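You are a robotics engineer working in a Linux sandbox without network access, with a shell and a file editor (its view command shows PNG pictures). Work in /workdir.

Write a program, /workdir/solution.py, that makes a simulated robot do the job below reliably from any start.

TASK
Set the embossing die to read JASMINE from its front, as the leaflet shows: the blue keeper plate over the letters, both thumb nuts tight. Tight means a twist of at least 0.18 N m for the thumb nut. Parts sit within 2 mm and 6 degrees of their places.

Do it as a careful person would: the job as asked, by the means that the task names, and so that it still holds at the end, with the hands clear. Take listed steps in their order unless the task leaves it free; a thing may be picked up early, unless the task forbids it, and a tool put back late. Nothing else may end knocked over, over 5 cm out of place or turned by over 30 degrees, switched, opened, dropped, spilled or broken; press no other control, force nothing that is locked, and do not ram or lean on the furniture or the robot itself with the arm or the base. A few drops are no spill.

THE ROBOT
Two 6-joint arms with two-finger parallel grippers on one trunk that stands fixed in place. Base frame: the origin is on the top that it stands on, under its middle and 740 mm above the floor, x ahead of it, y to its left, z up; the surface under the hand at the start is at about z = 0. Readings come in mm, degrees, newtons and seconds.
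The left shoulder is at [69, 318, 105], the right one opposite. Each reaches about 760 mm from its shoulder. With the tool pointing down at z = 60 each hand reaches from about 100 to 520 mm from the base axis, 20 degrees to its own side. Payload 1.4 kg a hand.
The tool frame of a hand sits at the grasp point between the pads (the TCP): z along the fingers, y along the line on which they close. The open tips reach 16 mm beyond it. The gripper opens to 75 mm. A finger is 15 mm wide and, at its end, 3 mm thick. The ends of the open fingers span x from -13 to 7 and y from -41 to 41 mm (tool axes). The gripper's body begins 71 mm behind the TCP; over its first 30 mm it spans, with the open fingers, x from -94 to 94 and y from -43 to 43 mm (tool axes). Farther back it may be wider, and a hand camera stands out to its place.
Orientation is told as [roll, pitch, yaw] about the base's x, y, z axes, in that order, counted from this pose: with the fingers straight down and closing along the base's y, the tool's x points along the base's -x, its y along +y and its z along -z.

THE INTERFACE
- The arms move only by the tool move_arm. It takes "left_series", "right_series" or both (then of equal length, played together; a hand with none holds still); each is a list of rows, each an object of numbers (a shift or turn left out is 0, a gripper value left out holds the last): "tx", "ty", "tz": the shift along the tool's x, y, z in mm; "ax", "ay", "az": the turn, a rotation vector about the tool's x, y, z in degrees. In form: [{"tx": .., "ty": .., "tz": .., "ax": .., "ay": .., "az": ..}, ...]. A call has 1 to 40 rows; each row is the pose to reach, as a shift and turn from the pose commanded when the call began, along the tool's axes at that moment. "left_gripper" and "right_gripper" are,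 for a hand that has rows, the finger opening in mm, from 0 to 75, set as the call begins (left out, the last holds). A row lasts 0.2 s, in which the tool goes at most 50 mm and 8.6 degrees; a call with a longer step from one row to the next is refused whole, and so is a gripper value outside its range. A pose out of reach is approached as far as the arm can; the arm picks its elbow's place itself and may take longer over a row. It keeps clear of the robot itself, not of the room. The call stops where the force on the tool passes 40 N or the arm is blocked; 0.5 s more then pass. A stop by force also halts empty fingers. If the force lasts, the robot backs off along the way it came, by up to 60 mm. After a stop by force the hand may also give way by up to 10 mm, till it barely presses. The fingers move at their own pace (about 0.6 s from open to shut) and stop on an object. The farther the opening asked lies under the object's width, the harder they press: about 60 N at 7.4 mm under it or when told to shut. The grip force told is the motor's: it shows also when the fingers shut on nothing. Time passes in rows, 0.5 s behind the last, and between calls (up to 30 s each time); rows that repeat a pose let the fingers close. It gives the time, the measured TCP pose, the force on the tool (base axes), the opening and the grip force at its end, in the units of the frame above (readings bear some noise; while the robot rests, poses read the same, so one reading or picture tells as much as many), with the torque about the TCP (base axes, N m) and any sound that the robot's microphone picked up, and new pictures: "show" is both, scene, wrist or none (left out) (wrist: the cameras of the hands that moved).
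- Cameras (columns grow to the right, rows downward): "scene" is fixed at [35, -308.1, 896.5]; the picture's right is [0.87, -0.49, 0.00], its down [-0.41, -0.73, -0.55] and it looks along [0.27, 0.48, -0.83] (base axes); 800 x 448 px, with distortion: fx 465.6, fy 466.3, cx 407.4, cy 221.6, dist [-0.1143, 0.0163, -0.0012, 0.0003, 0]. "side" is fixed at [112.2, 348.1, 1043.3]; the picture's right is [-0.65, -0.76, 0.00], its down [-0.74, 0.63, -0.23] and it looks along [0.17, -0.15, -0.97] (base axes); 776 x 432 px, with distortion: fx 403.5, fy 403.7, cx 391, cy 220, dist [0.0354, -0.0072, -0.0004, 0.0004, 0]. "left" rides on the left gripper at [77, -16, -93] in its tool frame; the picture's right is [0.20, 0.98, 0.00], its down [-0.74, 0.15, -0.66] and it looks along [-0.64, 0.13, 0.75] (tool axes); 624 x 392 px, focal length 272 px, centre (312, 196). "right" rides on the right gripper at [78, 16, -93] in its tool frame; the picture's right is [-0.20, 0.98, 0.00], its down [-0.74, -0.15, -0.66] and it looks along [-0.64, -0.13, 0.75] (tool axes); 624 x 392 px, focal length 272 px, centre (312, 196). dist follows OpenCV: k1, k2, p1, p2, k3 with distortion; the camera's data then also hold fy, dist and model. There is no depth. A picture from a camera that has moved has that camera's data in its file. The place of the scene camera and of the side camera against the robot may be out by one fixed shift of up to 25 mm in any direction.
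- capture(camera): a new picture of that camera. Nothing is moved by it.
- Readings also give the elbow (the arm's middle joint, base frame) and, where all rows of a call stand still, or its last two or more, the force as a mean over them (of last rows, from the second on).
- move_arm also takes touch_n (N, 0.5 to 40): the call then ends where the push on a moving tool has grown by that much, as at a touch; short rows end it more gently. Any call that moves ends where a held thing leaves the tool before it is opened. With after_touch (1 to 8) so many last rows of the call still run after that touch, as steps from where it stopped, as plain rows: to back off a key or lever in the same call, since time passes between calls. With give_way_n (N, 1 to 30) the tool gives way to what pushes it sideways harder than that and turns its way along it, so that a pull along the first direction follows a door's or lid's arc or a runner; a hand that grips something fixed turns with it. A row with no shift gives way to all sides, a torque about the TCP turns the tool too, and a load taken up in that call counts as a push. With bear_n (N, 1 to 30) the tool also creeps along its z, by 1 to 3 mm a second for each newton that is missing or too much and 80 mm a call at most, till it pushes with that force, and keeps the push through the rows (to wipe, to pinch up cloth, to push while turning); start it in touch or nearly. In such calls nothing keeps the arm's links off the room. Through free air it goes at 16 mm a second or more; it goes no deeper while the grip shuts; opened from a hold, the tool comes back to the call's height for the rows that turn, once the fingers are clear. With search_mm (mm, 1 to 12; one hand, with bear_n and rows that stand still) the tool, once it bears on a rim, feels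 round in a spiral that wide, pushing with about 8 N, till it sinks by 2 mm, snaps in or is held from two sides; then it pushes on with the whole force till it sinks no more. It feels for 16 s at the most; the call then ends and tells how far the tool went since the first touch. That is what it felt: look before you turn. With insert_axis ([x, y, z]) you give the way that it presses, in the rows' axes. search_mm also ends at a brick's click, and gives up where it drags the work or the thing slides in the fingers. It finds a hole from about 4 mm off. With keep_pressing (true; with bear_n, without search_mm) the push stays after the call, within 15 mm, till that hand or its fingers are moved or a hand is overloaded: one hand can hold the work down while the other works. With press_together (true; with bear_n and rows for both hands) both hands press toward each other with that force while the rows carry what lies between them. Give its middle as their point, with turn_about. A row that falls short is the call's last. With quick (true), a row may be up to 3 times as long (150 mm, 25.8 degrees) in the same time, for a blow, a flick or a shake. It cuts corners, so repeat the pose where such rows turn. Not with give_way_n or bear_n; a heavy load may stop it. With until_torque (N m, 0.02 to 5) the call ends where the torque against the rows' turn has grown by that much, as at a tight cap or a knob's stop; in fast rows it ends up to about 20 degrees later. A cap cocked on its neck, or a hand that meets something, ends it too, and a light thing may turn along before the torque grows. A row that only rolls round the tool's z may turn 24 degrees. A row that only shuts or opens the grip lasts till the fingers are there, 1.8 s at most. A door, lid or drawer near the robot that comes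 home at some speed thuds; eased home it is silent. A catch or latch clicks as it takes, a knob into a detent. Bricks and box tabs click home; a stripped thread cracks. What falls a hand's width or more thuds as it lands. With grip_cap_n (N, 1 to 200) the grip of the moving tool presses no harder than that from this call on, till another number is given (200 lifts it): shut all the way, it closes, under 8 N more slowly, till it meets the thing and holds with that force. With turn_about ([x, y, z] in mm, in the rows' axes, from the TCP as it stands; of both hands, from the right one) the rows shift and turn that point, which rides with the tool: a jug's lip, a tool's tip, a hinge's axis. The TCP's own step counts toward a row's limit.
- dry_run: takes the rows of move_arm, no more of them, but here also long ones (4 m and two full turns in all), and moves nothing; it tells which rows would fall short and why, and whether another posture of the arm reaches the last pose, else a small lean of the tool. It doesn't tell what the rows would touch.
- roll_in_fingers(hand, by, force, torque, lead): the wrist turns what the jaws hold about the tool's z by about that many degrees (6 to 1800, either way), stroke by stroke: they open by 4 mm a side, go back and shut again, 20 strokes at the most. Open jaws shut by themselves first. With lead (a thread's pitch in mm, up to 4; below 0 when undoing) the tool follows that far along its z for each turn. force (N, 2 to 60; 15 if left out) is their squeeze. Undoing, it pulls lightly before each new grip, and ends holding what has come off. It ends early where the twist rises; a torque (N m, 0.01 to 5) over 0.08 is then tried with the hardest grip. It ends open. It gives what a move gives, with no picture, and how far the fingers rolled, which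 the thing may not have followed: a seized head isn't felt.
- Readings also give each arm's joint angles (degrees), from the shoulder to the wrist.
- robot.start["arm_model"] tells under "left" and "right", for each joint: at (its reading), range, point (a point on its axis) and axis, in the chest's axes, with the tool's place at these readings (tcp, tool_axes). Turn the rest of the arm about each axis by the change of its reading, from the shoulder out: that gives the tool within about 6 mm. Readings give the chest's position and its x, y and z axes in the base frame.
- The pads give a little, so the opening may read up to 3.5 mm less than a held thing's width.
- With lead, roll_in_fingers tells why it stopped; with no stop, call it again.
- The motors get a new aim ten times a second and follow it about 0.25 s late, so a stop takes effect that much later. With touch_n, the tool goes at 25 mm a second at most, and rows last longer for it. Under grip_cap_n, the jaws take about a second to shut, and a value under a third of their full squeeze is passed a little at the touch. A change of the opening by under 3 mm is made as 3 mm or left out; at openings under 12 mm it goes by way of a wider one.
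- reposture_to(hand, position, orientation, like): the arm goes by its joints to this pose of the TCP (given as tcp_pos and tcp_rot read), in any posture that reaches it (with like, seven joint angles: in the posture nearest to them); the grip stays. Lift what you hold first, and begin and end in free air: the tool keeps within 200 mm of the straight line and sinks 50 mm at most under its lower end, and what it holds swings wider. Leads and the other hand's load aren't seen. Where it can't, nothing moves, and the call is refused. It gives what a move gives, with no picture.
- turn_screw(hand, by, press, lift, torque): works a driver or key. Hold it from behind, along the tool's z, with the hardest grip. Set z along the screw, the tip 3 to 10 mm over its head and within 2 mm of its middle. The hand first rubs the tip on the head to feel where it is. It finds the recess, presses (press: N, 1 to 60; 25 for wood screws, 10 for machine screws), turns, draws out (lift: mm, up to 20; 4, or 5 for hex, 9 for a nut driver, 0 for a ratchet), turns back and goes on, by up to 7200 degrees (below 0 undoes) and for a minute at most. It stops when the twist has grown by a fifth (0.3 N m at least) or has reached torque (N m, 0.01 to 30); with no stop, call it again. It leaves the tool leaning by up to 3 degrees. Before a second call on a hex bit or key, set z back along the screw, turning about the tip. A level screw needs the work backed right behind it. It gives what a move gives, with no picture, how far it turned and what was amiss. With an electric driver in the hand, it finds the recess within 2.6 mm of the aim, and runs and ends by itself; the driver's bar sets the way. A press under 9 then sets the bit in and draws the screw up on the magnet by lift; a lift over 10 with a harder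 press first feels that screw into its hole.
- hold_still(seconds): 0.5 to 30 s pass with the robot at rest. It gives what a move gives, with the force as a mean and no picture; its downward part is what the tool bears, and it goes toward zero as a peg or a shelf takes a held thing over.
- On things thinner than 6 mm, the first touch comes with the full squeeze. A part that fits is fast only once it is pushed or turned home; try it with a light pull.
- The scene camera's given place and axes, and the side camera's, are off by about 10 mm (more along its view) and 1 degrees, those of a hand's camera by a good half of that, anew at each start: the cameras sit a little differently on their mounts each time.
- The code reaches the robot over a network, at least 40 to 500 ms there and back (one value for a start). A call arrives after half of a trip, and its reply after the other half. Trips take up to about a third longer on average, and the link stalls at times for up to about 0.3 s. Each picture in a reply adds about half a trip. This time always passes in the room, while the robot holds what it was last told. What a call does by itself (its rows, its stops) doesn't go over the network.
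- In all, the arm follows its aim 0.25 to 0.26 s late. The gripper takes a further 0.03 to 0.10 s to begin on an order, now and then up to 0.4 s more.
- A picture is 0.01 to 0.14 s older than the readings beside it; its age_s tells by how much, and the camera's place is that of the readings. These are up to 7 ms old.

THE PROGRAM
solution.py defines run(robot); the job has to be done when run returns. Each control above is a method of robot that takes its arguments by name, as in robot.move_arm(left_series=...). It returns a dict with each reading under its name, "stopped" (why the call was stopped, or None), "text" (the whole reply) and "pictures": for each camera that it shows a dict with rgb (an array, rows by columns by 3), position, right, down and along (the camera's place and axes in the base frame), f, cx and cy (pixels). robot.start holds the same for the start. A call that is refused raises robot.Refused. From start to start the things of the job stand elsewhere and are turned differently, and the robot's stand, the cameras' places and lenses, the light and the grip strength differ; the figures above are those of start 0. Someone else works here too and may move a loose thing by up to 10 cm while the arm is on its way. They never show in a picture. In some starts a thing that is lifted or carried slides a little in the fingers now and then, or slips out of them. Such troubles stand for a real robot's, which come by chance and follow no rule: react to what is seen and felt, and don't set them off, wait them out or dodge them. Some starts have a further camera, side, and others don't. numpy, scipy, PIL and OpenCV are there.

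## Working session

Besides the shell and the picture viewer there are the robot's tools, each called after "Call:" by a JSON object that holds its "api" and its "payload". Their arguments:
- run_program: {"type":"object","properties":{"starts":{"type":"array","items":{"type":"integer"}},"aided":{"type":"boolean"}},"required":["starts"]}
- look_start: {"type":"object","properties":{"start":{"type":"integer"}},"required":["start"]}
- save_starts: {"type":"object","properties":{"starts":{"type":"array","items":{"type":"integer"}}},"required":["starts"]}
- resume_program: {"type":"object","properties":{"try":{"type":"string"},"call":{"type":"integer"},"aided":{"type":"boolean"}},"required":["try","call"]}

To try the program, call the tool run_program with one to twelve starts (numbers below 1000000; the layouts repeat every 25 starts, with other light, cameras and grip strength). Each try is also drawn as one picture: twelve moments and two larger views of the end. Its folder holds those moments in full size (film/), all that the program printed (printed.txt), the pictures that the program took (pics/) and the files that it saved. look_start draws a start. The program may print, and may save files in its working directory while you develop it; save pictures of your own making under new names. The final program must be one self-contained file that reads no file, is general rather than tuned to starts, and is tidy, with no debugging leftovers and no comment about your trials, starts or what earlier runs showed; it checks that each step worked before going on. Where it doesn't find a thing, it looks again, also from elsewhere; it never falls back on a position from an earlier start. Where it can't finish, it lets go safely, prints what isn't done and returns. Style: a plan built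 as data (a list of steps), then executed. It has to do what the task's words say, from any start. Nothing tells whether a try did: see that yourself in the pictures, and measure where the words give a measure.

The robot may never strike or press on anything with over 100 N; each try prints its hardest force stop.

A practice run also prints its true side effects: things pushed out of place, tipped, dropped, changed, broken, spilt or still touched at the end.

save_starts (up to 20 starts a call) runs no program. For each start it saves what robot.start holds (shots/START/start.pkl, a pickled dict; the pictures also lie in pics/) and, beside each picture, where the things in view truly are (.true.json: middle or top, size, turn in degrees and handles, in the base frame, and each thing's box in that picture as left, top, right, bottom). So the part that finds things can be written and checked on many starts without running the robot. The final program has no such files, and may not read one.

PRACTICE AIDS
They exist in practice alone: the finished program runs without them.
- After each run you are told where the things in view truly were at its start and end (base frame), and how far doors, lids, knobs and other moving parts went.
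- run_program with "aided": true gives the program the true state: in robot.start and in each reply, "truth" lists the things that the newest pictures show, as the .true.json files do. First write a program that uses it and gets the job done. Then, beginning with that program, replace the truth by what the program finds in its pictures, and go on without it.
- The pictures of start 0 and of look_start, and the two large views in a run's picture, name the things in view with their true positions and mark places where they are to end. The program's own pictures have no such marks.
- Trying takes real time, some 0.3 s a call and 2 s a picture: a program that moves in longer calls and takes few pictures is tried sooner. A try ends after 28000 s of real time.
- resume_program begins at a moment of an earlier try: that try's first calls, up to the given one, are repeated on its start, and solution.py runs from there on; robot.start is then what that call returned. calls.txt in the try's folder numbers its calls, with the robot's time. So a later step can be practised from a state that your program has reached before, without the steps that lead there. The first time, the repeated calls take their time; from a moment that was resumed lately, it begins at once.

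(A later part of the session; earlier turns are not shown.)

```bash
cd /workdir; cat src/10_geo.py src/20_arm.py src/30_view.py
```

```text
import itertools

import cv2
import numpy as np
from scipy.optimize import least_squares, linear_sum_assignment
from scipy.sparse.csgraph import dijkstra
from scipy.spatial.transform import Rotation

# ---------------------------------------------------------------- poses (mm, degrees, 4 x 4 matrices, also in stacks)

UP = np.array([0.0, 0.0, 1.0])
TOOL_DOWN = np.diag([-1.0, 1.0, -1.0])


def rot(vector):
    vector = np.radians(np.asarray(vector, float))
    angle = np.linalg.norm(vector, axis=-1)[..., None, None] + 1e-12
    cross = np.zeros(vector.shape + (3,))
    cross[..., [2, 0, 1], [1, 2, 0]], cross[..., [1, 2, 0], [2, 0, 1]] = vector, -vector
    return np.eye(3) + np.sin(angle) / angle * cross + (1 - np.cos(angle)) / angle ** 2 * cross @ cross


def rot_vector(matrix):
    matrix = matrix[..., :3, :3]
    return np.degrees(Rotation.from_matrix(matrix.reshape(-1, 3, 3)).as_rotvec()).reshape(matrix.shape[:-1])


def pose(position=(0, 0, 0), axes=np.eye(3)):
    result = np.zeros(np.broadcast_shapes(np.shape(position)[:-1], np.shape(axes)[:-2]) + (4, 4))
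    result[..., :3, :3], result[..., :3, 3], result[..., 3, 3] = axes, position, 1
    return result


def flat(x, y, z, yaw=0.0):
    """A level pose."""
    return pose(np.stack(np.broadcast_arrays(x, y, z), -1), rot(np.multiply.outer(yaw, UP)))


def inverse(p):
    return np.linalg.inv(p)


def apply(p, points):
    points = np.asarray(points, float)
    return points @ np.swapaxes(p[..., :3, :3], -1, -2) + (p[..., None, :3, 3] if p.ndim > 2 and points.ndim > 1
                                                           else p[..., :3, 3])


def shifted(p, shift):
    """The pose moved along the base's axes."""
    return pose(p[..., :3, 3] + np.asarray(shift, float), p[..., :3, :3])


def nudge(step):
    """The small pose for six numbers: a shift and a rotation vector."""
    return pose(step[..., :3], rot(step[..., 3:6]))


def gap(a, b):
    """Shift and turn, along the base's axes, that lead from pose a to pose b."""
    turn = rot_vector(b[..., :3, :3] @ np.swapaxes(a[..., :3, :3], -1, -2))
    return np.concatenate([b[..., :3, 3] - a[..., :3, 3], turn], -1)


def moved(p, step):
    """The pose after a shift and a turn about its own origin, both along the base's axes."""
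    return pose(p[..., :3, 3] + step[..., :3], rot(step[..., 3:6]) @ p[..., :3, :3])


def yaw_of(p):
    return np.degrees(np.arctan2(p[1, 0], p[0, 0]))


def lean_of(p):
    return np.degrees(np.arccos(np.clip(p[2, 2], -1, 1)))


def wrap(angle, period=360.0):
    return (angle + period / 2) % period - period / 2


def norm(vector):
    return float(np.linalg.norm(vector))


def grid(xs, ys, z):
    return np.array([(x, y, z) for x in xs for y in ys], float)


# ---------------------------------------------------------------- the arms' geometry

SIDES = {"left": 1, "right": -1}
JOINT_LIMITS = np.array([[-148, 173], [-88, 118], [2, 175], [-88, 88], [2, 178], [-118, 118]], float)
JOINT_ZEROS = np.array([0, 0, 90, 0, 90, 0.0])
FLANGE = pose((131, 0, -44), np.array([[0, 0, 1], [0, 1, 0], [-1, 0, 0]]))


def joint_layout(side):
    """Where each joint sits on the link before it, and its axis."""
    s = SIDES[side]
    return (np.array([(60, 300 * s, 105), (20, 0, 0), (0, 0, 264), (245, 0, 60), (74, 0, 0), (35.3, 0, 0)]),
            np.array([(0, 0, -s), (0, 1, 0), (0, 1, 0), (0, 1, 0), (0, 0, s), (-s, 0, 0)], float))


def link_poses(side, joints):
    """The poses of the six links and of the tool."""
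    places, axes = joint_layout(side)
    steps = pose(places, rot(axes * (joints - JOINT_ZEROS)[..., None]))
    links = list(itertools.accumulate(np.moveaxis(steps, -3, 0), np.matmul))
    return links + [links[-1] @ FLANGE]


def solve_joints(side, tool):
    """The joint angles, elbow up, for a pose of the tool; NaN where it is out of reach."""
    s, x, z = SIDES[side], tool[..., :3, 0], tool[..., :3, 2]
    wrist = tool[..., :3, 3] - 166.3 * z - 44 * x - joint_layout(side)[0][0]
    swing = np.arctan2(wrist[..., 1], wrist[..., 0])
    outward = np.stack([np.cos(swing), np.sin(swing), 0 * swing], -1)
    yaw = np.arcsin(np.clip((z * np.cross(UP, outward)).sum(-1), -1, 1))
    pitch = np.arctan2(-z[..., 2], (z * outward).sum(-1))
    out = np.hypot(wrist[..., 0], wrist[..., 1]) - 20 - 74 * np.cos(pitch)
    up = wrist[..., 2] + 74 * np.sin(pitch)
    upper, fore = 264.0, np.hypot(245, 60)
    cosine = (out ** 2 + up ** 2 - upper ** 2 - fore ** 2) / (2 * upper * fore)
    bend = np.arccos(np.where(np.abs(cosine) <= 1, cosine, np.nan))
    shoulder = np.arctan2(out, up) - np.arctan2(fore * np.sin(bend), upper + fore * np.cos(bend))
    elbow = bend + np.arctan2(60, 245)
    back = np.sin(pitch)[..., None] * outward + np.cos(pitch)[..., None] * UP
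    roll = np.arctan2((x * np.cross(back, z)).sum(-1), -(x * back).sum(-1))
    return np.degrees(np.stack([-s * swing, shoulder, elbow, pitch - shoulder - elbow + np.pi / 2,
                                np.pi / 2 + s * yaw, -s * roll], -1))


# ---------------------------------------------------------------- pictures

def ramp(values, low, high):
    return np.clip((values - low) / (high - low), 0, 1).astype(np.float32)


class View:
    """A picture with its camera, and maps that tell how much each pixel looks like each material."""

    def __init__(self, picture, camera=None):
        self.rgb = np.asarray(picture["rgb"], np.float32)
        self.focal = np.array([picture["f"], picture.get("fy", picture["f"])], float)
        self.centre = np.array([picture["cx"], picture["cy"]], float) - 0.5
        self.dist = np.resize(np.r_[np.ravel(picture.get("dist", [])), np.zeros(5)], 5)
        told = pose(picture["position"], np.array([picture[k] for k in ("right", "down", "along")]).T)
        self.camera = told if camera is None else camera
        self.clear = np.ones(self.rgb.shape[:2], np.float32)
        self.soft = cv2.GaussianBlur(self.rgb, (0, 0), 0.7)
        self.maps = {}

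    def pixels(self, points):
        """Pixels of points that are given in the camera's own axes."""
        depth = np.maximum(points[..., 2], 1e-3)
        x, y = points[..., 0] / depth, points[..., 1] / depth
        if self.dist.any():
            k1, k2, p1, p2, k3 = self.dist
            r = np.minimum(x * x + y * y, 2.0)
            gain = 1 + r * (k1 + r * (k2 + r * k3))
            x, y = x * gain + 2 * p1 * x * y + p2 * (r + 2 * x * x), y * gain + p1 * (r + 2 * y * y) + 2 * p2 * x * y
        return np.clip(np.stack([x, y], -1) * self.focal + self.centre, -1e4, 1e4)

    def project(self, points):
        return self.pixels(apply(inverse(self.camera), points))

    def on_level(self, pixel, z):
        """Where the ray of a hand camera's pixel meets the level z."""
        ray = self.camera[:3, :3] @ np.r_[(np.asarray(pixel) - self.centre) / self.focal, 1.0]
        return self.camera[:3, 3] + ray * (z - self.camera[2, 3]) / min(ray[2], -1e-3)

    @staticmethod
    def sample(image, pixels):
        pixels = np.asarray(pixels, np.float32)
        table = pixels if pixels.ndim == 3 else pixels.reshape(1, -1, 2)
        values = cv2.remap(image, table, None, cv2.INTER_LINEAR)
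        return values if pixels.ndim == 3 else values[0]

    def looks(self, material, points):
        return self.sample(self.map(material), self.project(points))

    def map(self, material):
        if not self.maps:
            self.sort_colours()
        return self.clear if material == "clear" else self.maps[material]

    def sort_colours(self):
        """Colours count against that of the green top, which cancels the camera's cast."""
        log = cv2.GaussianBlur(np.log(self.soft + 10), (0, 0), 0.6)
        red, blue, light = log[..., 0] - log[..., 1], log[..., 2] - log[..., 1], log[..., 1]
        green = -(red + blue) / 2
        lit = (light > np.percentile(light, 35)) & (np.abs(red - blue) < 0.25) & (green < 0.2)
        top = lit & (green > np.percentile(green[lit], 90) - 0.035)
        red, blue, light = red - np.median(red[top]), blue - np.median(blue[top]), light - np.median(light[top])
        table = 1 - ramp(np.hypot(red, blue), 0.045, 0.11)
        plain = (1 - table) * (1 - ramp(np.hypot(red - 0.09, blue - 0.12), 0.14, 0.25))
        maps = {"table": table,
                "grey": plain * ramp(blue - red, -0.04, 0.0) * ramp(light, -1.25, -0.85),
                "paper": plain * ramp(red - blue, -0.03, 0.02) * ramp(light, -0.6, -0.25),
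                "blue": ramp(blue - red, 0.35, 0.7),
                "brass": ramp(-blue, 0.3, 0.6) * (1 - ramp(red + 0.45 * blue, 0.1, 0.25)) * ramp(red, 0.0, 0.1),
                "red": ramp(red + np.minimum(blue, 0), 0.2, 0.45),
                "dark": 1 - ramp(light, -1.15, -0.6),
                "ink": ramp(red - blue, 0.06, 0.2) * ramp(light, -1.0, -0.3),
                "light": light}
        self.maps = {name: (values * self.clear).astype(np.float32) for name, values in maps.items()}


def search(view, pattern, centre, span, step, yaws, count=1, apart=40.0):
    """The best level places [(score, x, y, yaw)] of a pattern: a list of (material, weight, points at one height)."""
    reach = int(max(np.linalg.norm(points[:, :2], axis=1).max() for _, _, points in pattern) / step) + 2
    half = np.ceil(np.broadcast_to(span, 2) / step).astype(int)
    xs, ys = (centre[k] + step * np.arange(-half[k] - reach, half[k] + reach + 1) for k in (0, 1))
    cells = np.stack(np.meshgrid(xs, ys, [0.0], indexing="ij"), -1)[:, :, 0]
    layers = [view.looks(material, cells + points[0, 2] * UP) for material, _, points in pattern]
    best = np.full(tuple(2 * half + 1), -np.inf)
    best_yaw = np.zeros_like(best)
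    for yaw in yaws:
        score = 0
        for layer, (_, weight, points) in zip(layers, pattern):
            kernel = np.zeros((2 * reach + 1,) * 2, np.float32)
            at = np.rint(points @ rot((0, 0, yaw)).T / step).astype(int) + reach
            np.add.at(kernel, (at[:, 0], at[:, 1]), weight / len(points))
            score = score + cv2.matchTemplate(layer, kernel, cv2.TM_CCORR)
        best_yaw[score > best] = yaw
        best = np.maximum(best, score)
    xs, ys = xs[reach:-reach], ys[reach:-reach]
    found = []
    for _ in range(count):
        i, j = np.unravel_index(np.argmax(best), best.shape)
        found.append((float(best[i, j]), xs[i], ys[j], best_yaw[i, j]))
        best[np.hypot(xs[:, None] - xs[i], ys[None] - ys[j]) < apart] = -np.inf
    return found


def patch(half_x, half_y, z, hole=(0, 0), step=3.0):
    """Points that fill a level rectangle, but for one in its middle."""
    points = grid(*(np.linspace(-h, h, int(2 * h / step) + 1) if h else [0] for h in (half_x, half_y)), z)
    return points[(np.abs(points[:, 0]) >= hole[0]) | (np.abs(points[:, 1]) >= hole[1])]


def ring(inner, outer, z):
    points = patch(outer, outer, z, step=1.5)
    radius = np.linalg.norm(points[:, :2], axis=1)
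    return points[(radius >= inner) & (radius <= outer)]


def leaflet_line(z, x0, x1):
    """Points across the leaning leaflet at one height, on both sides of its middle."""
    xs = np.arange(x0, x1, 6.0)
    return grid(np.r_[-xs, xs], [(z - 133) * 0.49], z)


PATTERNS = {
    "die": [("grey", 0.6, patch(122, 29, 22)), ("grey", 0.1, patch(138, 10, 5, hole=(128, 99))),
            ("table", 0.35, patch(120, 56, 10, hole=(999, 40))), ("table", 0.15, patch(168, 40, 10, hole=(150, 99))),
            ("table", -0.5, patch(122, 29, 22)), ("grey", -0.2, patch(120, 50, 10, hole=(999, 38)))],
    "tray": [("grey", 0.45, patch(136, 64, 10)), ("table", -0.5, patch(136, 64, 10)),
             ("table", 0.55, patch(160, 87, 7, hole=(146, 73))), ("dark", 0.2, patch(105, 40, 20))],
    "plate": [("blue", 0.8, patch(122, 22, 22, hole=(74, 12))), ("blue", -0.3, patch(66, 4, 20)),
              ("blue", -0.6, patch(142, 44, 20, hole=(130, 31))), ("table", 0.2, patch(142, 48, 10, hole=(132, 36)))],
    "nut": [("brass", 0.7, ring(4, 12, 14)), ("brass", -0.7, ring(24, 32, 10)), ("table", 0.3, ring(24, 36, 10))],
    "leaflet": [("paper", 0.2, leaflet_line(z, 0, 205)) for z in (8, 70, 135, 200, 259)]
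               + [("paper", -0.1, leaflet_line(z, 218, 250)) for z in (40, 135, 230)]
               + [("paper", -0.25, leaflet_line(282, 0, 205)), ("table", 0.25, leaflet_line(-14, 0, 205))],
}
```

```bash
cd /workdir; cat src/32_edges.py src/34_shapes.py src/36_fingers.py
```

```text
# ---------------------------------------------------------------- fitting a shape's edges to a picture

LIGHT, GREEN, BLUE, BRASS, ANY = range(5)
CUES = np.array([[0.3, 0.45, 0.25], [-0.6, 1.7, -1.1], [-1.0, 0.0, 1.0], [0.75, 0.15, -0.9], [0.3, 0.45, 0.25]])


def edge(a, b, side, cue=LIGHT, step=2.5, weight=1.0):
    """Samples of a straight edge: point, tangent, the way in which the cue rises, cue and weight."""
    a, b = np.array(a, float), np.array(b, float)
    length = norm(b - a)
    count = max(1, int((length - 1.5) / step))
    samples = np.tile([*(a + b) / 2, *(b - a) / length, *side, cue, weight], (count, 1))
    samples[:, :3] += (np.arange(count) - (count - 1) / 2)[:, None] * step * samples[:, 3:6]
    return samples


def rectangle(x0, x1, y0, y1, z, outward, cue=LIGHT, step=2.5, weight=1.0):
    """The four edges of a level rectangle; the cue rises outward (1) or inward (-1)."""
    corners = [(x0, y0, z), (x1, y0, z), (x1, y1, z), (x0, y1, z)]
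    sides = outward * np.array([(0, -1, 0), (1, 0, 0), (0, 1, 0), (-1, 0, 0)])
    return np.vstack([edge(corners[k], corners[(k + 1) % 4], sides[k], cue, step, weight) for k in range(4)])


def circle(x, radius, z, outward, cue, count=24, weight=1.0):
    angles = np.arange(count) * 2 * np.pi / count
    return np.array([[x + radius * c, radius * s, z, -s, c, 0, outward * c, outward * s, 0, cue, weight]
                     for c, s in zip(np.cos(angles), np.sin(angles))])


def flanks(x, radius, z0, z1, eye, outward, cue, step=2.0, weight=1.0):
    """The two outlines of an upright cylinder, seen from eye."""
    toward = np.arctan2(eye[1], eye[0] - x)
    spread = np.arccos(min(1.0, radius / max(np.hypot(eye[1], eye[0] - x), 1e-6)))
    ways = [np.array([np.cos(toward + s * spread), np.sin(toward + s * spread), 0]) for s in (-1, 1)]
    return np.vstack([edge(radius * w + (x, 0, z0), radius * w + (x, 0, z1), outward * w, cue, step, weight)
                      for w in ways])


def behind_boxes(points, eye, boxes, margin=-0.05):
    """Which points are hidden from the eye by boxes (x0, x1, y0, y1, z0, z1)."""
    boxes = np.asarray(boxes, float).reshape(-1, 3, 2)
    rays = eye - points
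    rays = np.where(np.abs(rays) < 1e-9, 1e-9, rays)[:, None]
    a, b = (boxes[:, :, 0] - margin - points[:, None]) / rays, (boxes[:, :, 1] + margin - points[:, None]) / rays
    enter, leave = np.minimum(a, b).max(-1), np.maximum(a, b).min(-1)
    return ((enter < leave) & (leave > 0) & (enter < 1)).any(1)


def seek_edges(view, samples, reach):
    """For edge samples in the camera's axes: their normals in the picture, how far along them
    the edge truly lies, and how plain it is."""
    at = view.pixels(samples[:, :3])
    along = view.pixels(samples[:, :3] + 0.1 * samples[:, 3:6]) - at
    along /= np.linalg.norm(along, axis=1, keepdims=True) + 1e-12
    normals = along[:, ::-1] * (1, -1)
    rising = ((view.pixels(samples[:, :3] + 0.1 * samples[:, 6:9]) - at) * normals).sum(1)
    normals *= np.where(rising < 0, -1, 1)[:, None]
    offsets = np.arange(-int(2 * reach) - 2, int(2 * reach) + 3) / 2
    lines = at[:, None] + offsets[None, :, None] * normals[:, None]
    colours = sum(view.sample(view.soft, lines + shift * along[:, None]) for shift in (-1.5, -0.5, 0.5, 1.5)) / 4
    cues = samples[:, 9].astype(int)
    profiles = (colours * CUES[cues][:, None]).sum(-1)
    slopes = (profiles[:, 2:] - profiles[:, :-2]) / (colours.mean((1, 2))[:, None] + 25)
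    slopes[cues == ANY] = np.abs(slopes[cues == ANY])
    offsets = offsets[2:-2]
    before, middle, after = slopes[:, :-2], slopes[:, 1:-1], slopes[:, 2:]
    peaks = np.where((middle >= before) & (middle > after), np.maximum(middle, 0), 0)
    pick = np.argmax(np.sqrt(peaks) * np.exp(-0.5 * (offsets / reach) ** 2), 1)
    rows = np.arange(len(pick))
    a, b, c = before[rows, pick], middle[rows, pick], after[rows, pick]
    distance = offsets[pick] + 0.25 * np.clip((a - c) / np.minimum(a - 2 * b + c, -1e-9), -1, 1)
    return at, normals, distance, peaks[rows, pick]


def placed(samples, p):
    result = samples.copy()
    result[:, :3] = apply(p, samples[:, :3])
    result[:, 3:6], result[:, 6:9] = samples[:, 3:6] @ p[:3, :3].T, samples[:, 6:9] @ p[:3, :3].T
    return result


class Fit:
    """A fitted pose with its information matrix (shift and turn about its origin, base axes),
    the share of edge samples that agree, and their number."""

    def __init__(self, where, information, share, count):
        self.pose, self.information, self.share, self.count = where, information, share, count


def fit(views, shape, guess, spread, reaches=(7, 5, 3.5, 2.5, 2), hidden=None, noise=0.5):
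    """Move a shape from its guessed pose onto its edges in the views. shape(eye, view) gives the edge samples
    seen from eye, spread tells how far off the guess may be, hidden(points, eye) what other things hide."""
    prior = np.diag(1 / np.asarray(spread, float) ** 2) if np.ndim(spread) == 1 else spread
    where, information, agree = guess, np.zeros((6, 6)), np.zeros(0)
    for reach in reaches:
        found = []
        for view in views:
            eye = view.camera[:3, 3]
            samples = shape(apply(inverse(where), eye), view)
            points = apply(where, samples[:, :3])
            keep = view.looks("clear", points) > 0.99
            if hidden is not None:
                keep &= ~hidden(points, eye)
            if keep.sum() > 3:
                samples = samples[keep]
                at, normals, distance, plain = seek_edges(view, placed(samples, inverse(view.camera) @ where), reach)
                weights = samples[:, 10] * ramp(plain, 0.012, 0.06)
                found.append((view, samples[:, :3], at + normals * distance[:, None], normals, weights))
        if not found:
            break
        normals, weights = np.vstack([f[3] for f in found]), np.concatenate([f[4] for f in found])
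        for _ in range(4):
            misses, slopes = [], []
            for view, points, targets, across, _ in found:
                points = apply(where, points)
                at = view.project(points)
                misses.append(((targets - at) * across).sum(1))
                slope = np.stack([((view.project(points + 0.01 * axis) - at) * across).sum(1) * 100
                                  for axis in np.eye(3)], 1)
                slopes.append(np.c_[slope, np.radians(np.cross(points - where[:3, 3], slope))])
            misses, slopes = np.concatenate(misses), np.vstack(slopes)
            trust = weights / (1 + (misses / (0.1 + 0.22 * reach)) ** 2) ** 1.5 / noise ** 2
            information = slopes.T @ (slopes * trust[:, None])
            step = np.linalg.solve(information + prior, slopes.T @ (trust * misses) + prior @ gap(where, guess))
            where = moved(where, step)
        agree = (np.abs(misses) < 0.8) & (weights > 0.1)
    return Fit(where, information, float(agree.mean()) if len(agree) else 0.0, int(agree.sum()))


# ---------------------------------------------------------------- the shapes of the parts and of the fingers

# The die: origin in the middle of its top, x from the first pocket to the last, its front at -y.
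DIE_TOP, DIE_HALF = 24.0, (126.0, 32.0)
POCKETS, POCKET_HALF, POCKET_DEPTH = [20.0 * k for k in range(-3, 4)], (8.88, 12.88), 10.0
STUDS, STUD_RADIUS, STUD_HEIGHT = (-106.0, 106.0), 3.85, 26.0


def die_boxes():
    (length, width), (a, b) = DIE_HALF, POCKET_HALF
    walls = [-length] + [x + s * a for x in POCKETS for s in (-1, 1)] + [length]
    return ([(-length, length, -width, width, -DIE_TOP, -POCKET_DEPTH)]
            + [(-length, length, y0, y1, -POCKET_DEPTH - 1, 0) for y0, y1 in ((-width, -b), (b, width))]
            + [(x0, x1, -b - 1, b + 1, -POCKET_DEPTH - 1, 0) for x0, x1 in zip(walls[::2], walls[1::2])])


def die_shape(eye, view):
    (length, width), (a, b) = DIE_HALF, POCKET_HALF
    parts = []
    for k, side in enumerate([(0, -1, 0), (1, 0, 0), (0, 1, 0), (-1, 0, 0)]):
        corners = [(-length, -width), (length, -width), (length, width), (-length, width)]
        (x0, y0), (x1, y1) = corners[k], corners[(k + 1) % 4]
        facing = np.dot(side, eye - (x0, y0, 0)) > 0
        parts.append(edge((x0, y0, 0), (x1, y1, 0), side, ANY if facing else GREEN, 3.0))
        if facing and side[0] == 0:
            parts.append(edge((x0, y0, 0.7 - DIE_TOP), (x1, y1, 0.7 - DIE_TOP), side, ANY, 4.0, 0.5))
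    for x in POCKETS:
        parts += [rectangle(x - a, x + a, -b, b, 0, 1), rectangle(x - a, x + a, -b, b, -POCKET_DEPTH, -1, weight=0.5)]
    samples = np.vstack(parts)
    posts = [(x - 5, x + 5, -5, 5, 0, STUD_HEIGHT + 1) for x in STUDS]
    samples = samples[~behind_boxes(samples[:, :3], eye, die_boxes() + posts)]
    return np.vstack([samples] + [flanks(x, STUD_RADIUS, 4, STUD_HEIGHT - 1, eye, 1, ANY) for x in STUDS])


# A letter block: origin in the middle of its sole, x to the letter's right, y to its top.
BLOCK_BOXES = [(-8, 8, -12, 12, 0, 8.3), (-8, 8, -9, 9, 7, 26)]
BLOCK_SECTION = [(-12, 0), (12, 0), (12, 8.3), (9, 8.3), (9, 26), (-9, 26), (-9, 8.3), (-12, 8.3)]
LETTER_TOP, STROKE = 28.85, 1.3
STROKES = {
    "J": [[(-0.8, 6.2), (4.3, 6.2), (4.3, -2.5), (3, -5.2), (0, -6.2), (-3, -5.2), (-4.5, -2.5)]],
    "A": [[(-5.2, -6.2), (0, 6.2), (5.2, -6.2)], [(-3.4, -2), (3.4, -2)]],
    "S": [[(4.3, 4), (2.5, 5.8), (0, 6.2), (-3, 5.5), (-4.4, 3.3), (-3, 1), (3, -1), (4.4, -3.3), (3, -5.5),
           (0, -6.2), (-2.5, -5.8), (-4.3, -4)]],
    "M": [[(-5.2, -6.2), (-5.2, 6.2), (0, -2), (5.2, 6.2), (5.2, -6.2)]],
    "I": [[(-2.6, 6.2), (2.6, 6.2)], [(0, 6.2), (0, -6.2)], [(-2.6, -6.2), (2.6, -6.2)]],
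    "N": [[(-4.6, -6.2), (-4.6, 6.2), (4.6, -6.2), (4.6, 6.2)]],
    "E": [[(4.3, 6.2), (-4.5, 6.2), (-4.5, -6.2), (4.3, -6.2)], [(-4.5, 0), (3, 0)]],
    "T": [[(-5, 6.2), (5, 6.2)], [(0, 6.2), (0, -6.2)]],
    "O": [[(5.2 * np.cos(a), 6.2 * np.sin(a)) for a in np.linspace(0, 2 * np.pi, 13)]],
    "L": [[(-4, 6.2), (-4, -6.2), (4.3, -6.2)]],
}


def stroke_ends(letter):
    return np.array([(a, b) for line in STROKES[letter] for a, b in zip(line, line[1:])], float)


def stroke_distance(letter, points):
    ends = stroke_ends(letter)
    way, to = ends[:, 1] - ends[:, 0], points[:, None, :2] - ends[:, 0]
    along = np.clip((to * way).sum(-1) / (way * way).sum(-1), 0, 1)
    return np.linalg.norm(to - along[..., None] * way, axis=-1).min(1)


def letter_edges(letter, eye):
    """The outline of a raised letter, on the sides that face away from the eye."""
    parts = []
    for a, b in stroke_ends(letter):
        across = np.r_[(b - a)[::-1] * (1, -1), 0] / norm(b - a)
        for side in (across, -across):
            weight = 0.7 if side @ eye < 0.25 * eye[2] else 0.15
            parts.append(edge((*a, LETTER_TOP) + STROKE * side, (*b, LETTER_TOP) + STROKE * side, -side,
                              step=1.8, weight=weight))
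    samples = np.vstack(parts)
    return samples[stroke_distance(letter, samples) > STROKE - 0.1]


def block_shape(letter=None, outline=LIGHT):
    corners = list(zip(BLOCK_SECTION, BLOCK_SECTION[1:] + BLOCK_SECTION[:1]))
    normals = [np.array([0, z1 - z0, y0 - y1]) / np.hypot(z1 - z0, y1 - y0) for (y0, z0), (y1, z1) in corners]

    def shape(eye, view):
        parts = []
        for k, ((y0, z0), (y1, z1)) in enumerate(corners):
            seen, seen_before = (normals[n] @ (eye - (0, y0, z0)) > 0 for n in (k, k - 1))
            if seen and seen_before:
                parts.append(edge((-8, y0, z0), (8, y0, z0), normals[k] - normals[k - 1], ANY, 2, 0.4))
            elif seen != seen_before and k not in (3, 6):
                parts.append(edge((-8, y0, z0), (8, y0, z0), normals[k - 1 if seen else k], outline, 2))
            for x in (-8, 8):
                end_seen = x * eye[0] > 64
                if seen != end_seen:
                    parts.append(edge((x, y0, z0), (x, y1, z1), normals[k] if end_seen else (x / 8, 0, 0), outline, 2))
                elif seen:
                    parts.append(edge((x, y0, z0), (x, y1, z1), normals[k] - (x / 8, 0, 0), ANY, 2, 0.3))
        samples = np.vstack(parts)
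        samples = samples[~behind_boxes(samples[:, :3], eye, BLOCK_BOXES + [(-4.5, 4.5, -6, 6, 26.5, LETTER_TOP)])]
        return np.vstack([samples, letter_edges(letter, eye)]) if letter and eye[2] > 40 else samples
    return shape


# The keeper plate and the thumb nut: origin in the middle of the underside.
PLATE_HALF, PLATE_TOP, WINDOW_HALF, PLATE_HOLE = (124.0, 24.0), 8.0, (69.9, 10.3), 4.3
PLATE_BOXES = [(-124, 124, -24, -10.3, 0, 8), (-124, 124, 10.3, 24, 0, 8),
               (-124, -69.9, -11, 11, 0, 8), (69.9, 124, -11, 11, 0, 8)]
NUT_RADIUS, NUT_HUB, NUT_TOP, NUT_HOLE = 14.2, 6.3, 18.0, 4.0


def plate_shape(eye, view):
    parts = []
    for (a, b), outward in ((PLATE_HALF, 1), (WINDOW_HALF, -1)):
        corners = [(-a, -b), (a, -b), (a, b), (-a, b), (-a, -b)]
        for p, q, side in zip(corners, corners[1:], outward * np.array([(0, -1, 0), (1, 0, 0), (0, 1, 0), (-1, 0, 0)])):
            facing = side @ (eye - (*p, 0)) > 0
            z = 0.3 if facing else PLATE_TOP - 0.2
            parts.append(edge((*p, z), (*q, z), -side, BLUE, 3))
            if facing:
                parts.append(edge((*p, PLATE_TOP), (*q, PLATE_TOP), -side, ANY, 3, 0.3))
    samples = np.vstack(parts)
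    samples = samples[~behind_boxes(samples[:, :3], eye, PLATE_BOXES)]
    return np.vstack([samples] + [circle(x, PLATE_HOLE, PLATE_TOP, 1, ANY, 16) for x in STUDS])


def nut_shape(eye, view):
    top, under = (circle(0, NUT_RADIUS, z, -1, BRASS, 36) for z in (NUT_TOP, NUT_HUB))
    near = ((eye - top[:, :3]) * top[:, 6:9]).sum(1) < 0
    top[near, 9:] = ANY, 0.4
    return np.vstack([top, under[near], circle(0, NUT_HOLE, NUT_TOP, 1, ANY, 16),
                      flanks(0, NUT_RADIUS, NUT_HUB, NUT_TOP, eye, -1, BRASS)])


# A finger: tool axes, y counted outward from its pad.
FINGER_OUTER = np.array([(6.64, 2.81, 14.13), (6.87, 5.53, -2.5), (7.54, 6.8, -12.32), (8.39, 22.75, -52.81)])
FINGER_BACK = np.array([(1.06, 0, 16.45), (-4.84, 0, 16.2), (-17.47, 0, 2.12), (-38.35, 1.29, -21.89),
                        (-53.33, 2.24, -38.79)])
FINGER_FRONT = np.array([(7.13, 0, 14.15), (8.11, 0.08, -0.23), (0.79, 1.27, -29.58), (0.38, 2.69, -58.04)])
FINGER_TIP = np.array([5.91, 1.0, 16.23])


def finger_shape(eye, view):
    parts = []
    for side in (-1, 1):
        inner = FINGER_BACK if side * eye[1] < view.opening / 2 else FINGER_FRONT
        samples = np.vstack([edge(a, b, (0, way, 0), step=2.0) for line, way in ((FINGER_OUTER, 1), (inner, -1))
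                             for a, b in zip(line, line[1:])] + [[*FINGER_TIP, 0, 1, 0, -0.6, 0, 0.8, LIGHT, 3]])
        samples[:, 1] += view.opening / 2
        samples[:, [1, 4, 7]] *= side
        parts.append(samples)
    return np.vstack(parts)


def mask_fingers(view, mount, opening):
    """Strike the gripper's own pixels from a hand camera's view."""
    base = [(x, y, -66) for x in (9, -90) for y in (2, 24)]
    finger = np.vstack([FINGER_OUTER, FINGER_BACK, FINGER_FRONT, FINGER_TIP, base]) + (0, opening / 2, 0)
    body = [(x, y, z) for x in (-94, 14) for y in (-50, 50) for z in (-64, -95)]
    covered = np.zeros(view.clear.shape, np.uint8)
    for points in (finger, finger * (1, -1, 1), body):
        hull = cv2.convexHull(np.rint(view.pixels(apply(inverse(mount), points))).astype(np.int32))
        cv2.fillConvexPoly(covered, hull, 1)
    view.clear = 1 - cv2.dilate(covered, np.ones((7, 7), np.uint8)).astype(np.float32)
    view.clear[[0, 1, -2, -1]] = view.clear[:, [0, 1, -2, -1]] = 0


def find_mount(views, told):
    """The hand camera's true place on the tool, from the outline of the fingers."""
    across, along = np.arange(-22, 23, 1.5), np.arange(-30, 31, 3)
    shifts = np.stack(np.meshgrid(across, across, along), -1).reshape(-1, 3)
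    score = 0
    for view in views[:2]:
        samples = placed(finger_shape(told[:3, 3], view)[::2], inverse(told))
        light = np.log(view.soft.mean(2) + 10)
        outside, inside = (view.sample(light, view.pixels(samples[:, :3] + s * samples[:, 6:9] + shifts[:, None]))
                           for s in (1.5, -1.5))
        score = score + np.clip(outside - inside, -0.5, 0.5).sum(1)
    for view in views:
        view.camera = told
    lever = np.eye(6)
    lever[:3, 3:] = np.radians(np.cross(np.eye(3), told[:3, 3]).T)
    prior = lever.T @ np.diag(1 / np.array([10, 10, 10, 0.6, 0.6, 0.6]) ** 2) @ lever
    result = fit(views, finger_shape, pose(told[:3, :3] @ shifts[np.argmax(score)]), prior, (7, 6, 5, 4, 3, 2, 2))
    return inverse(result.pose) @ told, result.share
```

```bash
cd /workdir; cat src/40_room.py src/50_hand.py src/60_grasp.py
```

```text
# ---------------------------------------------------------------- the things on the bench, and room to move

SOLIDS = {
    "die": [(-126, 126, -32, 32, -DIE_TOP, 0), (-148, 148, -16, 16, -DIE_TOP, -10)]
           + [(x - 4, x + 4, -4, 4, 0, STUD_HEIGHT) for x in STUDS],
    "tray": [(-140, 140, -68, 68, 0, 4)] + [(-140, 140, y - 3, y + 3, 0, 14) for y in (-65, 65)]
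            + [(x - 3, x + 3, -68, 68, 0, 14) for x in (-137, 137)],
    "block": [(-8, 8, -12, 12, 0, 8.3), (-8, 8, -9, 9, 7, 29)],
    "rest": [(-91, 91, -7, 7, 0, 14)] + [(x - 6, x + 6, -36, 36, 0, 14) for x in (-85, 85)],
    "plate": [(-124, 124, -24, 24, 0, PLATE_TOP)],
    "nut": [(-13.5, 13.5, -13.5, 13.5, 0, NUT_TOP)],
    "leaflet": [(-210, 210, -2, 2, -148, 148)],
    "pole": [(-42, 42, -42, 42, 0, 75), (-22, 22, -22, 22, 0, 900)],
}
# Balls (x, y, z, radius) that cover a finger, y counted outward from its pad, and the rest of the hand.
FINGER_BALLS = np.array([(x, y, z, r) for xs, y, z, r in (
    ((4.5, -3), 1.5, 14.3, 2), ((4, -4, -11), 2.3, 6, 3), ((3, -8, -19), 3, -4, 4), ((2, -13, -27), 4, -15, 5.5),
    ((0, -19, -37), 7, -28, 8), ((-3, -26, -48), 10, -43, 11), ((-5, -30, -56, -80), 11, -60, 14)) for x in xs])
HAND_BALLS = np.array([(x, y, -92, 27) for x in (-70, -44, -15) for y in (-28, 28)]
                      + [(-44, 0, -130, 42), (-44, 0, -170, 45), (25, 0, -108, 20), (55, 0, -106, 20)]
                      + [(x, y, z, 19) for x, z in ((86, -92), (72, -108)) for y in (-17, 17)], float)
LINK_BALLS = [(1, (0, 0, z), 52) for z in (0, 66, 132, 198)] + [(2, (0, 0, 0), 58)] \
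    + [(2, (x, 0, 60), 50) for x in (45, 95, 145, 195, 245)] + [(3, (60, 0, 0), 52)]


class Thing:
    """Something on the bench. Its margin tells how far off its pose may be."""

    def __init__(self, kind, where, margin=0.0, letter=None):
        self.kind, self.pose, self.margin, self.letter = kind, where, margin, letter
        self.home = None

    def __str__(self):
        return f"letter {self.letter or 'block'}" if self.kind == "block" else self.kind

    def balls(self):
        """Balls that cover the thing while it is carried."""
        if self.kind == "plate":
            return np.array([(x, y, 4, 6) for x in np.linspace(-119, 119, 13) for y in (-19, 19)])
        return np.array([(0, 0, 9, 13.0), (0, 0, 19 if self.kind == "block" else 9, 12)])

    def distance(self, points):
        boxes = np.array(SOLIDS[self.kind], float).reshape(-1, 3, 2)
        outside = np.abs(apply(inverse(self.pose), points)[..., None, :] - boxes.mean(2)) - np.ptp(boxes, axis=2) / 2
        distances = np.linalg.norm(np.maximum(outside, 0), axis=-1) + np.minimum(outside.max(-1), 0)
        return distances.min(-1) - self.margin

    def hides(self, points, eye):
        local = inverse(self.pose)
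        return behind_boxes(apply(local, points), apply(local, eye), SOLIDS[self.kind], 0.5)


def arm_balls(side, joints, opening, extra=()):
    """Centres and radii of balls that cover an arm; extra balls ride with its tool."""
    links = link_poses(side, np.atleast_2d(joints))
    finger = FINGER_BALLS + (0, opening / 2, 0, 0)
    hand = np.vstack([finger, finger * (1, -1, 1, 1), HAND_BALLS, *extra])
    centres = [apply(links[-1], hand[:, :3])] + [apply(links[k], at)[:, None] for k, at, _ in LINK_BALLS]
    return np.concatenate(centres, 1), np.r_[hand[:, 3], [radius for _, _, radius in LINK_BALLS]]


def clearance(centres, radii, things, others=None, enough=40.0):
    """For each set of balls: how far it keeps from the bench top, the things and other balls."""
    free = np.minimum(centres[..., 2] - radii, enough)
    for thing in things:
        extent = norm(np.abs(np.reshape(SOLIDS[thing.kind], (-1, 3, 2))).max((0, 2))) + thing.margin + enough
        near = np.linalg.norm(centres - thing.pose[:3, 3], axis=-1) - radii < extent
        if near.any():
            free[near] = np.minimum(free[near], thing.distance(centres[near]) - radii[np.nonzero(near)[1]])
    for centre, radius in zip(*others) if others else ():
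        free = np.minimum(free, np.linalg.norm(centres - centre, axis=-1) - radii - radius)
    return free.min(1)


def between(a, b, step):
    return np.linspace(a, b, int(np.abs(b - a).max() / step) + 2)


def shortest_way(nodes, passable):
    """The cheapest chain of passable joint-space legs from the first node to the last, or None."""
    costs = np.linalg.norm((nodes[:, None] - nodes) * (1, 1, 0.8, 0.5, 0.4, 0.25), axis=-1) + 4
    checked = set()
    for _ in range(400):
        total, before = dijkstra(costs, indices=0, return_predecessors=True)
        if not np.isfinite(total[-1]):
            return None
        chain = [len(nodes) - 1]
        while chain[0]:
            chain.insert(0, before[chain[0]])
        for leg in zip(chain, chain[1:]):
            if leg not in checked and not passable(nodes[leg[0]], nodes[leg[1]]):
                costs[leg] = np.inf
                break
            checked.add(leg)
        else:
            return nodes[chain]
    return None


# ---------------------------------------------------------------- one arm and its hand

# What is wrong with an arm's readings: six joint offsets, six sags, six plays, and an offset of the tool.
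ERROR_MEAN = np.r_[np.zeros(12), -0.2, np.zeros(11)]
ERROR_SPREAD = np.array([1.5, 1.5, 2, 3.5, 3, 2.5, 0.01, 0.6, 0.6, 0.8, 0.8, 0.4,
                         0.15, 0.1, 0.1, 0.1, 0.15, 0.15, 1.2, 1.2, 1.5, 0.5, 0.5, 0.5])
FRICTION = np.array([0.3, 0.7, -0.7, 0.55, 0.4, 0.5])  # how far the joints stop short, with the signs for a dither


class Trouble(Exception):
    """A step did not go as it should."""


def joint_errors(side, joints, errors, push=0.0):
    links = link_poses(side, joints)
    levers = [(apply(link, axis) - link[..., :3, 3]) * np.cross(UP, links[-1][..., :3, 3] - link[..., :3, 3])
              for link, axis in zip(links, joint_layout(side)[1])]
    return errors[..., :6] + errors[..., 6:12] * np.stack(levers, -2).sum(-1) / 300 + errors[..., 12:18] * push


def true_tool(side, joints, errors, push=0.0):
    return link_poses(side, joints + joint_errors(side, joints, errors, push))[-1] @ nudge(errors[..., 18:])


def camera_of(picture):
    return pose(picture["position"], Rotation.from_matrix(
        np.array([picture[k] for k in ("right", "down", "along")]).T).as_matrix())


class Hand:
    """Moves an arm in true poses, and keeps track of its readings, its command and what it holds."""

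    def __init__(self, robot, side, things):
        self.robot, self.side, self.things = robot, side, things
        self.other, self.load, self.hold = None, None, None
        self.errors, self.command, self.anchored, self.opening = ERROR_MEAN, None, False, 75.0
        self.note(robot.start)
        self.command = self.reading
        self.mount = self.told_mount = inverse(self.reading) @ camera_of(robot.start["pictures"][side])
        self.goal = self.tool

    def note(self, reply):
        def told(name):
            return reply[f"{self.side}_{name}"]
        self.reply, self.width, self.force = reply, told("gripper_width"), np.array(told("wrist_force"))
        self.torque = np.array(told("wrist_torque"))
        axes = Rotation.from_euler("xyz", told("tcp_rot"), degrees=True).as_matrix() @ TOOL_DOWN
        self.reading = pose(told("tcp_pos"), axes)
        self.joints = solve_joints(self.side, self.reading)
        if not np.isfinite(self.joints).all():
            self.joints = np.delete(np.array(told("joint angles"), float), 2)
        self.push = np.zeros(6) if self.command is None else np.nan_to_num(
            np.tanh((solve_joints(self.side, self.command) - self.joints) / 0.3))

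    @property
    def tool(self):
        return true_tool(self.side, self.joints, self.errors, self.push)

    @property
    def base(self):
        return joint_layout(self.side)[0][0]

    def aim(self, tool):
        """The joint readings at which the tool truly has this pose."""
        joints = solve_joints(self.side, tool @ inverse(nudge(self.errors[18:])))
        return joints - joint_errors(self.side, joints - self.errors[:6], self.errors)

    # -------- what is possible

    def balls(self, joints, opening=None, load=None):
        thing, hold = load or (self.load, self.hold)
        extra = [np.c_[apply(hold, thing.balls()[:, :3]), thing.balls()[:, 3]]] if thing else []
        joints = joints + joint_errors(self.side, joints, self.errors)
        return arm_balls(self.side, joints, self.width if opening is None else opening, extra)

    def room(self, joints, opening=None, load=None, ignore=()):
        """How far the arm keeps from everything, in each of these postures."""
        centres, radii = self.other.balls(self.other.joints)
        things = [thing for thing in self.things if thing not in (self.load, self.other.load, *ignore)]
        return clearance(*self.balls(joints, opening, load), things, (centres[0][radii > 18], radii[radii > 18] + 15))

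    def leeway(self, joints):
        """How many degrees each posture keeps from the ends of the joints' ranges and from a straight elbow."""
        limits = JOINT_LIMITS + np.array([0, 0, 17, 0, 8, 0])[:, None] * (1, 0) - np.eye(6)[4][:, None] * (0, 8)
        return np.nan_to_num(np.minimum(joints - limits[:, 0], limits[:, 1] - joints).min(-1), nan=-99)

    def way_to(self, goal):
        """Postures that lead from the present one to the goal without coming close to anything."""
        ends = np.array([self.joints, goal])
        tools, rooms = true_tool(self.side, ends, self.errors), self.room(ends)

        def passable(a, b):
            postures = between(a, b, 1.2)
            away = np.linalg.norm(link_poses(self.side, postures)[-1][:, None, :3, 3]
                                  - link_poses(self.side, ends)[-1][:, :3, 3], axis=-1)
            return (self.room(postures) >= np.minimum((rooms - 1.5 + 0.12 * away).min(1), 22)).all()

        if passable(*ends):
            return ends
        nodes = []
        for tool, joints in zip(tools, ends):
            inward = (self.base - tool[:3, 3]) * (1, 1, 0)
            steps = [up * UP + back * inward / norm(inward) for up in (30, 70, 140, 230) for back in (0, 60, 140)]
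            steps += [shift + 30 * UP for shift in grid((-70, 0, 70), (-70, 0, 70), 0)]
            nodes += list(self.aim(shifted(tool, steps)))
            nodes += [(joints[0], *bend, 90, joints[5]) for bend in ((-25, 135, 60), (-10, 90, 70), (15, 55, 70))]
        nodes = np.vstack([nodes, np.random.default_rng(0).uniform(
            (ends[:, 0].min() - 25, -35, 45, 0, 70, -90), (ends[:, 0].max() + 25, 45, 145, 85, 110, 90), (60, 6))])
        nodes = nodes[self.leeway(nodes) > 2]
        way = shortest_way(np.vstack([ends[0], nodes[self.room(nodes) > 0], goal]), passable)
        if way is None:
            raise Trouble(f"the {self.side} arm finds no free way")
        return way

    # -------- moving

    def play(self, poses, opening=None, may_stop=False, **options):
        """Run rows through these poses, which are given as the arm reads them."""
        if opening is not None:
            self.opening = options[f"{self.side}_gripper"] = float(opening)
        for first in range(0, len(poses), 40):
            part = np.array(poses[first:first + 40])
            steps = inverse(self.command) @ part
            rows = [dict(zip(("tx", "ty", "tz", "ax", "ay", "az"), row))
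                    for row in np.c_[steps[:, :3, 3], rot_vector(steps)].tolist()]
            reply = self.robot.move_arm(**{f"{self.side}_series": rows}, **options)
            self.command = part[-1]
            self.note(reply)
            if reply["stopped"] or "bear_n" in options:
                self.command, self.anchored, self.goal = self.reading, False, self.tool
                if reply["stopped"] and not may_stop:
                    raise Trouble(f"the {self.side} arm was stopped: {reply['stopped']}")
                return reply["stopped"]
        return None

    def anchor(self):
        """In free air: command the pose that is read, so that the command is known again."""
        if not self.anchored:
            angles = Rotation.from_matrix(self.reading[:3, :3] @ TOOL_DOWN).as_euler("xyz", degrees=True)
            self.command = self.reading
            self.note(self.robot.reposture_to(hand=self.side, position=self.reading[:3, 3].tolist(),
                                              orientation=angles.tolist(), like=self.reply[f"{self.side}_joint angles"]))
            self.anchored = True

    def follow(self, postures, step=30.0, **options):
        """Move through postures, with rows of at most step mm that start and end gently."""
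        postures = np.vstack([between(a, b, 0.5)[:-1] for a, b in zip(postures, postures[1:])] + [postures[-1]])
        poses = link_poses(self.side, postures)[-1]
        poses = np.concatenate([self.command[None], poses[1:]])
        gaps = gap(poses[:-1], poses[1:])
        length = np.r_[0, np.cumsum(np.maximum.reduce([
            np.linalg.norm(gaps[:, :3], axis=1) / step, np.linalg.norm(gaps[:, 3:], axis=1) / 7.5,
            np.abs(np.diff(postures, axis=0)).max(1) / 8]))]
        count = int(length[-1]) + 2
        marks = np.clip((np.arange(1, count + 1) - 0.5) / (count - 1), 0, 1) * length[-1]
        rows = np.stack([np.interp(marks, length, postures[:, k]) for k in range(6)], 1)
        return self.play(link_poses(self.side, rows)[-1], **options)

    def travel(self, tool, **options):
        goal = self.aim(tool)
        if self.leeway(goal) < 0:
            raise Trouble(f"the {self.side} arm cannot reach that far")
        self.anchor()
        self.goal = tool
        self.follow(self.way_to(goal), 25.0 if self.load else 40.0, **options)

    def line(self, start, end, count):
        postures = self.aim(moved(start, np.linspace(0, 1, count + 1)[:, None] * gap(start, end)))
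        if self.leeway(postures[1:]).min() < -1.5:
            raise Trouble(f"the {self.side} arm cannot reach that far")
        return np.where(np.isfinite(postures), postures, self.joints)

    def glide(self, tool, step=10.0, **options):
        """Move the tool in a straight line."""
        postures = self.line(self.tool, tool, int(norm(gap(self.tool, tool)) / 8) + 1)
        self.goal = tool
        return self.follow(postures, step, **options)

    def settle(self, tool, within=1.0, height=1.5, tries=4):
        """Bring the tool to a pose close by: a dying tremor shakes off the joints' friction."""
        tremor = np.r_[np.linspace(2.4, 0.7, 11) * (-1) ** np.arange(11), 0][:, None] * FRICTION
        aim = tool
        for attempt in range(tries):
            miss = gap(self.tool, tool)
            if norm(miss[:2]) < within and abs(miss[2]) < height and norm(miss[3:]) < within:
                break
            aim = moved(aim, 0.8 * miss) if attempt else aim
            self.play(link_poses(self.side, self.line(self.tool, aim, 1)[-1] + tremor)[-1])
        self.goal = tool

    def grip(self, opening, **options):
        self.play([self.command] * 2, opening, **options)

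    def look(self):
        self.play([self.command], show="wrist")
        view = View(self.reply["pictures"][self.side], self.tool @ self.mount)
        view.opening = self.width
        mask_fingers(view, self.mount, self.width)
        return view


class Calibration:
    """Learns the arms' errors from sightings of things that lie level at a known height, and of the fixed die."""

    def __init__(self, hands):
        self.hands, self.sightings, self.die = hands, [], None

    def add(self, hand, found, height, is_die=False):
        if sum(s[0] is hand and s[3] == is_die and norm(s[1] - hand.joints) < 6 for s in self.sightings) >= 2:
            return
        lever = np.eye(6)
        lever[:3, 3:] = np.radians(np.cross(np.eye(3), found.pose[:3, 3] - hand.tool[:3, 3]).T)
        spread = 6 * np.linalg.inv(found.information + np.eye(6) / 400) \
            + lever @ np.diag(np.array([0.5, 0.5, 0.6, 0.2, 0.2, 0.2]) ** 2) @ lever.T
        if not is_die:
            spread += np.diag([1e6, 1e6, 0, 0, 0, 1e6])
        elif self.die is None:
            self.die = np.r_[found.pose[:2, 3], yaw_of(found.pose)]
        self.sightings.append((hand, hand.joints, hand.push, is_die, inverse(hand.tool) @ found.pose,
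                               flat(*found.pose[:2, 3], height, yaw_of(found.pose)),
                               np.linalg.inv(np.linalg.cholesky(spread))))
        self.solve()

    def misses(self, states):
        result = []
        for k, hand in enumerate(self.hands):
            own = [s[1:] for s in self.sightings if s[0] is hand]
            if own:
                joints, push, is_die, seen, level, weight = map(np.array, zip(*own))
                die = flat(states[:, 48], states[:, 49], DIE_TOP, states[:, 50])[:, None]
                seen = true_tool(hand.side, joints, states[:, None, 24 * k:24 * k + 24], push) @ seen
                result.append((weight @ gap(np.where(is_die[:, None, None], die, level), seen)[..., None])[..., 0])
        return np.concatenate(result, 1)

    def solve(self):
        state = np.r_[self.hands[0].errors, self.hands[1].errors, np.zeros(3) if self.die is None else self.die]
        mean, prior = np.r_[ERROR_MEAN, ERROR_MEAN, state[48:]], np.r_[ERROR_SPREAD, ERROR_SPREAD, [1e3] * 3] ** -2.0
        for turn in range(4):
            misses = self.misses(state + np.vstack([np.zeros(51), 0.01 * np.eye(51)]))
            trust = np.repeat(1 / (1 + (misses[0] ** 2).sum(1) / (12 if turn else 400)), 6)
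            slopes = (misses[1:] - misses[0]).reshape(51, -1) * 100
            state = state + np.linalg.solve((slopes * trust) @ slopes.T + np.diag(prior),
                                            prior * (mean - state) - slopes @ (trust * misses[0].ravel()))
        self.hands[0].errors, self.hands[1].errors = state[:24], state[24:48]
        self.die = None if self.die is None else state[48:]


# ---------------------------------------------------------------- ways to hold the parts

TIP = np.array([0.5, 0.0, 16.3])
WIDTHS = {"block": 18.0, "plate": 48.0, "nut": 28.4}


def facing(yaw, tilt):
    """Tool axes with the fingers pointing down, and by tilt toward the direction yaw."""
    return rot((0, 0, yaw)) @ rot((0, -tilt, 0)) @ TOOL_DOWN


def pinch(yaw, tilt, ahead, height, at=(0, 0, 0)):
    """The tool's pose with its tip so far ahead of a point and so high above it."""
    axes = facing(yaw, tilt)
    return pose(at + rot((0, 0, yaw)) @ (ahead, 0, height) - axes @ TIP, axes)


def grasps(kind):
    """The tool's poses in the part's own frame, and what each costs."""
    if kind == "block":
        found = [(pinch(yaw, tilt, 0.22 * tilt - 3.4, 14.5 + 0.02 * tilt), abs(tilt - 8) / 25)
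                 for yaw in (0, 180) for tilt in (-10, 0, 8, 16, 24, 30, 35, 40, 44)]
    elif kind == "nut":
        found = [(pinch(yaw, tilt, 0.13 * tilt - 2, 6.5 + 0.03 * tilt), tilt / 25)
                 for yaw in range(0, 360, 15) for tilt in (0, 10, 20, 28, 34, 40, 45)]
    else:
        found = [(pinch(yaw, tilt, 0.1 * tilt - 2, -1.5 + 0.03 * tilt), tilt / 25)
                 for yaw in (0, 180) for tilt in (0, 8, 16, 24, 30, 35, 40, 44)]
    return np.array([grasp for grasp, _ in found]), np.array([cost for _, cost in found])


def awkwardness(hand, tools, opening, ignore=(), lift=35.0):
    """How awkward it is to work at each of these tool poses and above it; infinite where it cannot be done."""
    joints = hand.aim(np.stack([tools, shifted(tools, lift * UP)]).reshape(2, -1, 4, 4))
    leeway = hand.leeway(joints).min(0)
    room = np.full(len(leeway), -1.0)
    if (leeway > 2).any():
        room[leeway > 2] = hand.room(joints[0, leeway > 2], opening, ignore=ignore)
    cost = np.where(room >= 0, 4 / np.maximum(leeway, 2) + 0.6 / (np.maximum(room, 0) + 1), np.inf)
    return cost.reshape(tools.shape[:-2])


def between_pads(hold, kind):
    """The part's pose in the tool's frame once the pads have centred it and squared it up."""
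    centre = np.array([0, 0, {"block": 20.0, "plate": 4.0, "nut": 12.0}[kind]])
    normal = hold[:3, 1] * np.sign(hold[1, 1]) if kind != "nut" else (0, 1, 0) - hold[1, 2] * hold[:3, 2]
    axes = rot(np.degrees(np.cross(normal, (0, 1, 0)))) @ hold[:3, :3]
    result = pose(apply(hold, centre) - axes @ centre, axes)
    along = (apply(inverse(result), TIP)[0], 0, 0) if kind == "plate" else 0
    return shifted(result, (0, -apply(result, centre + along)[1], 0))
```

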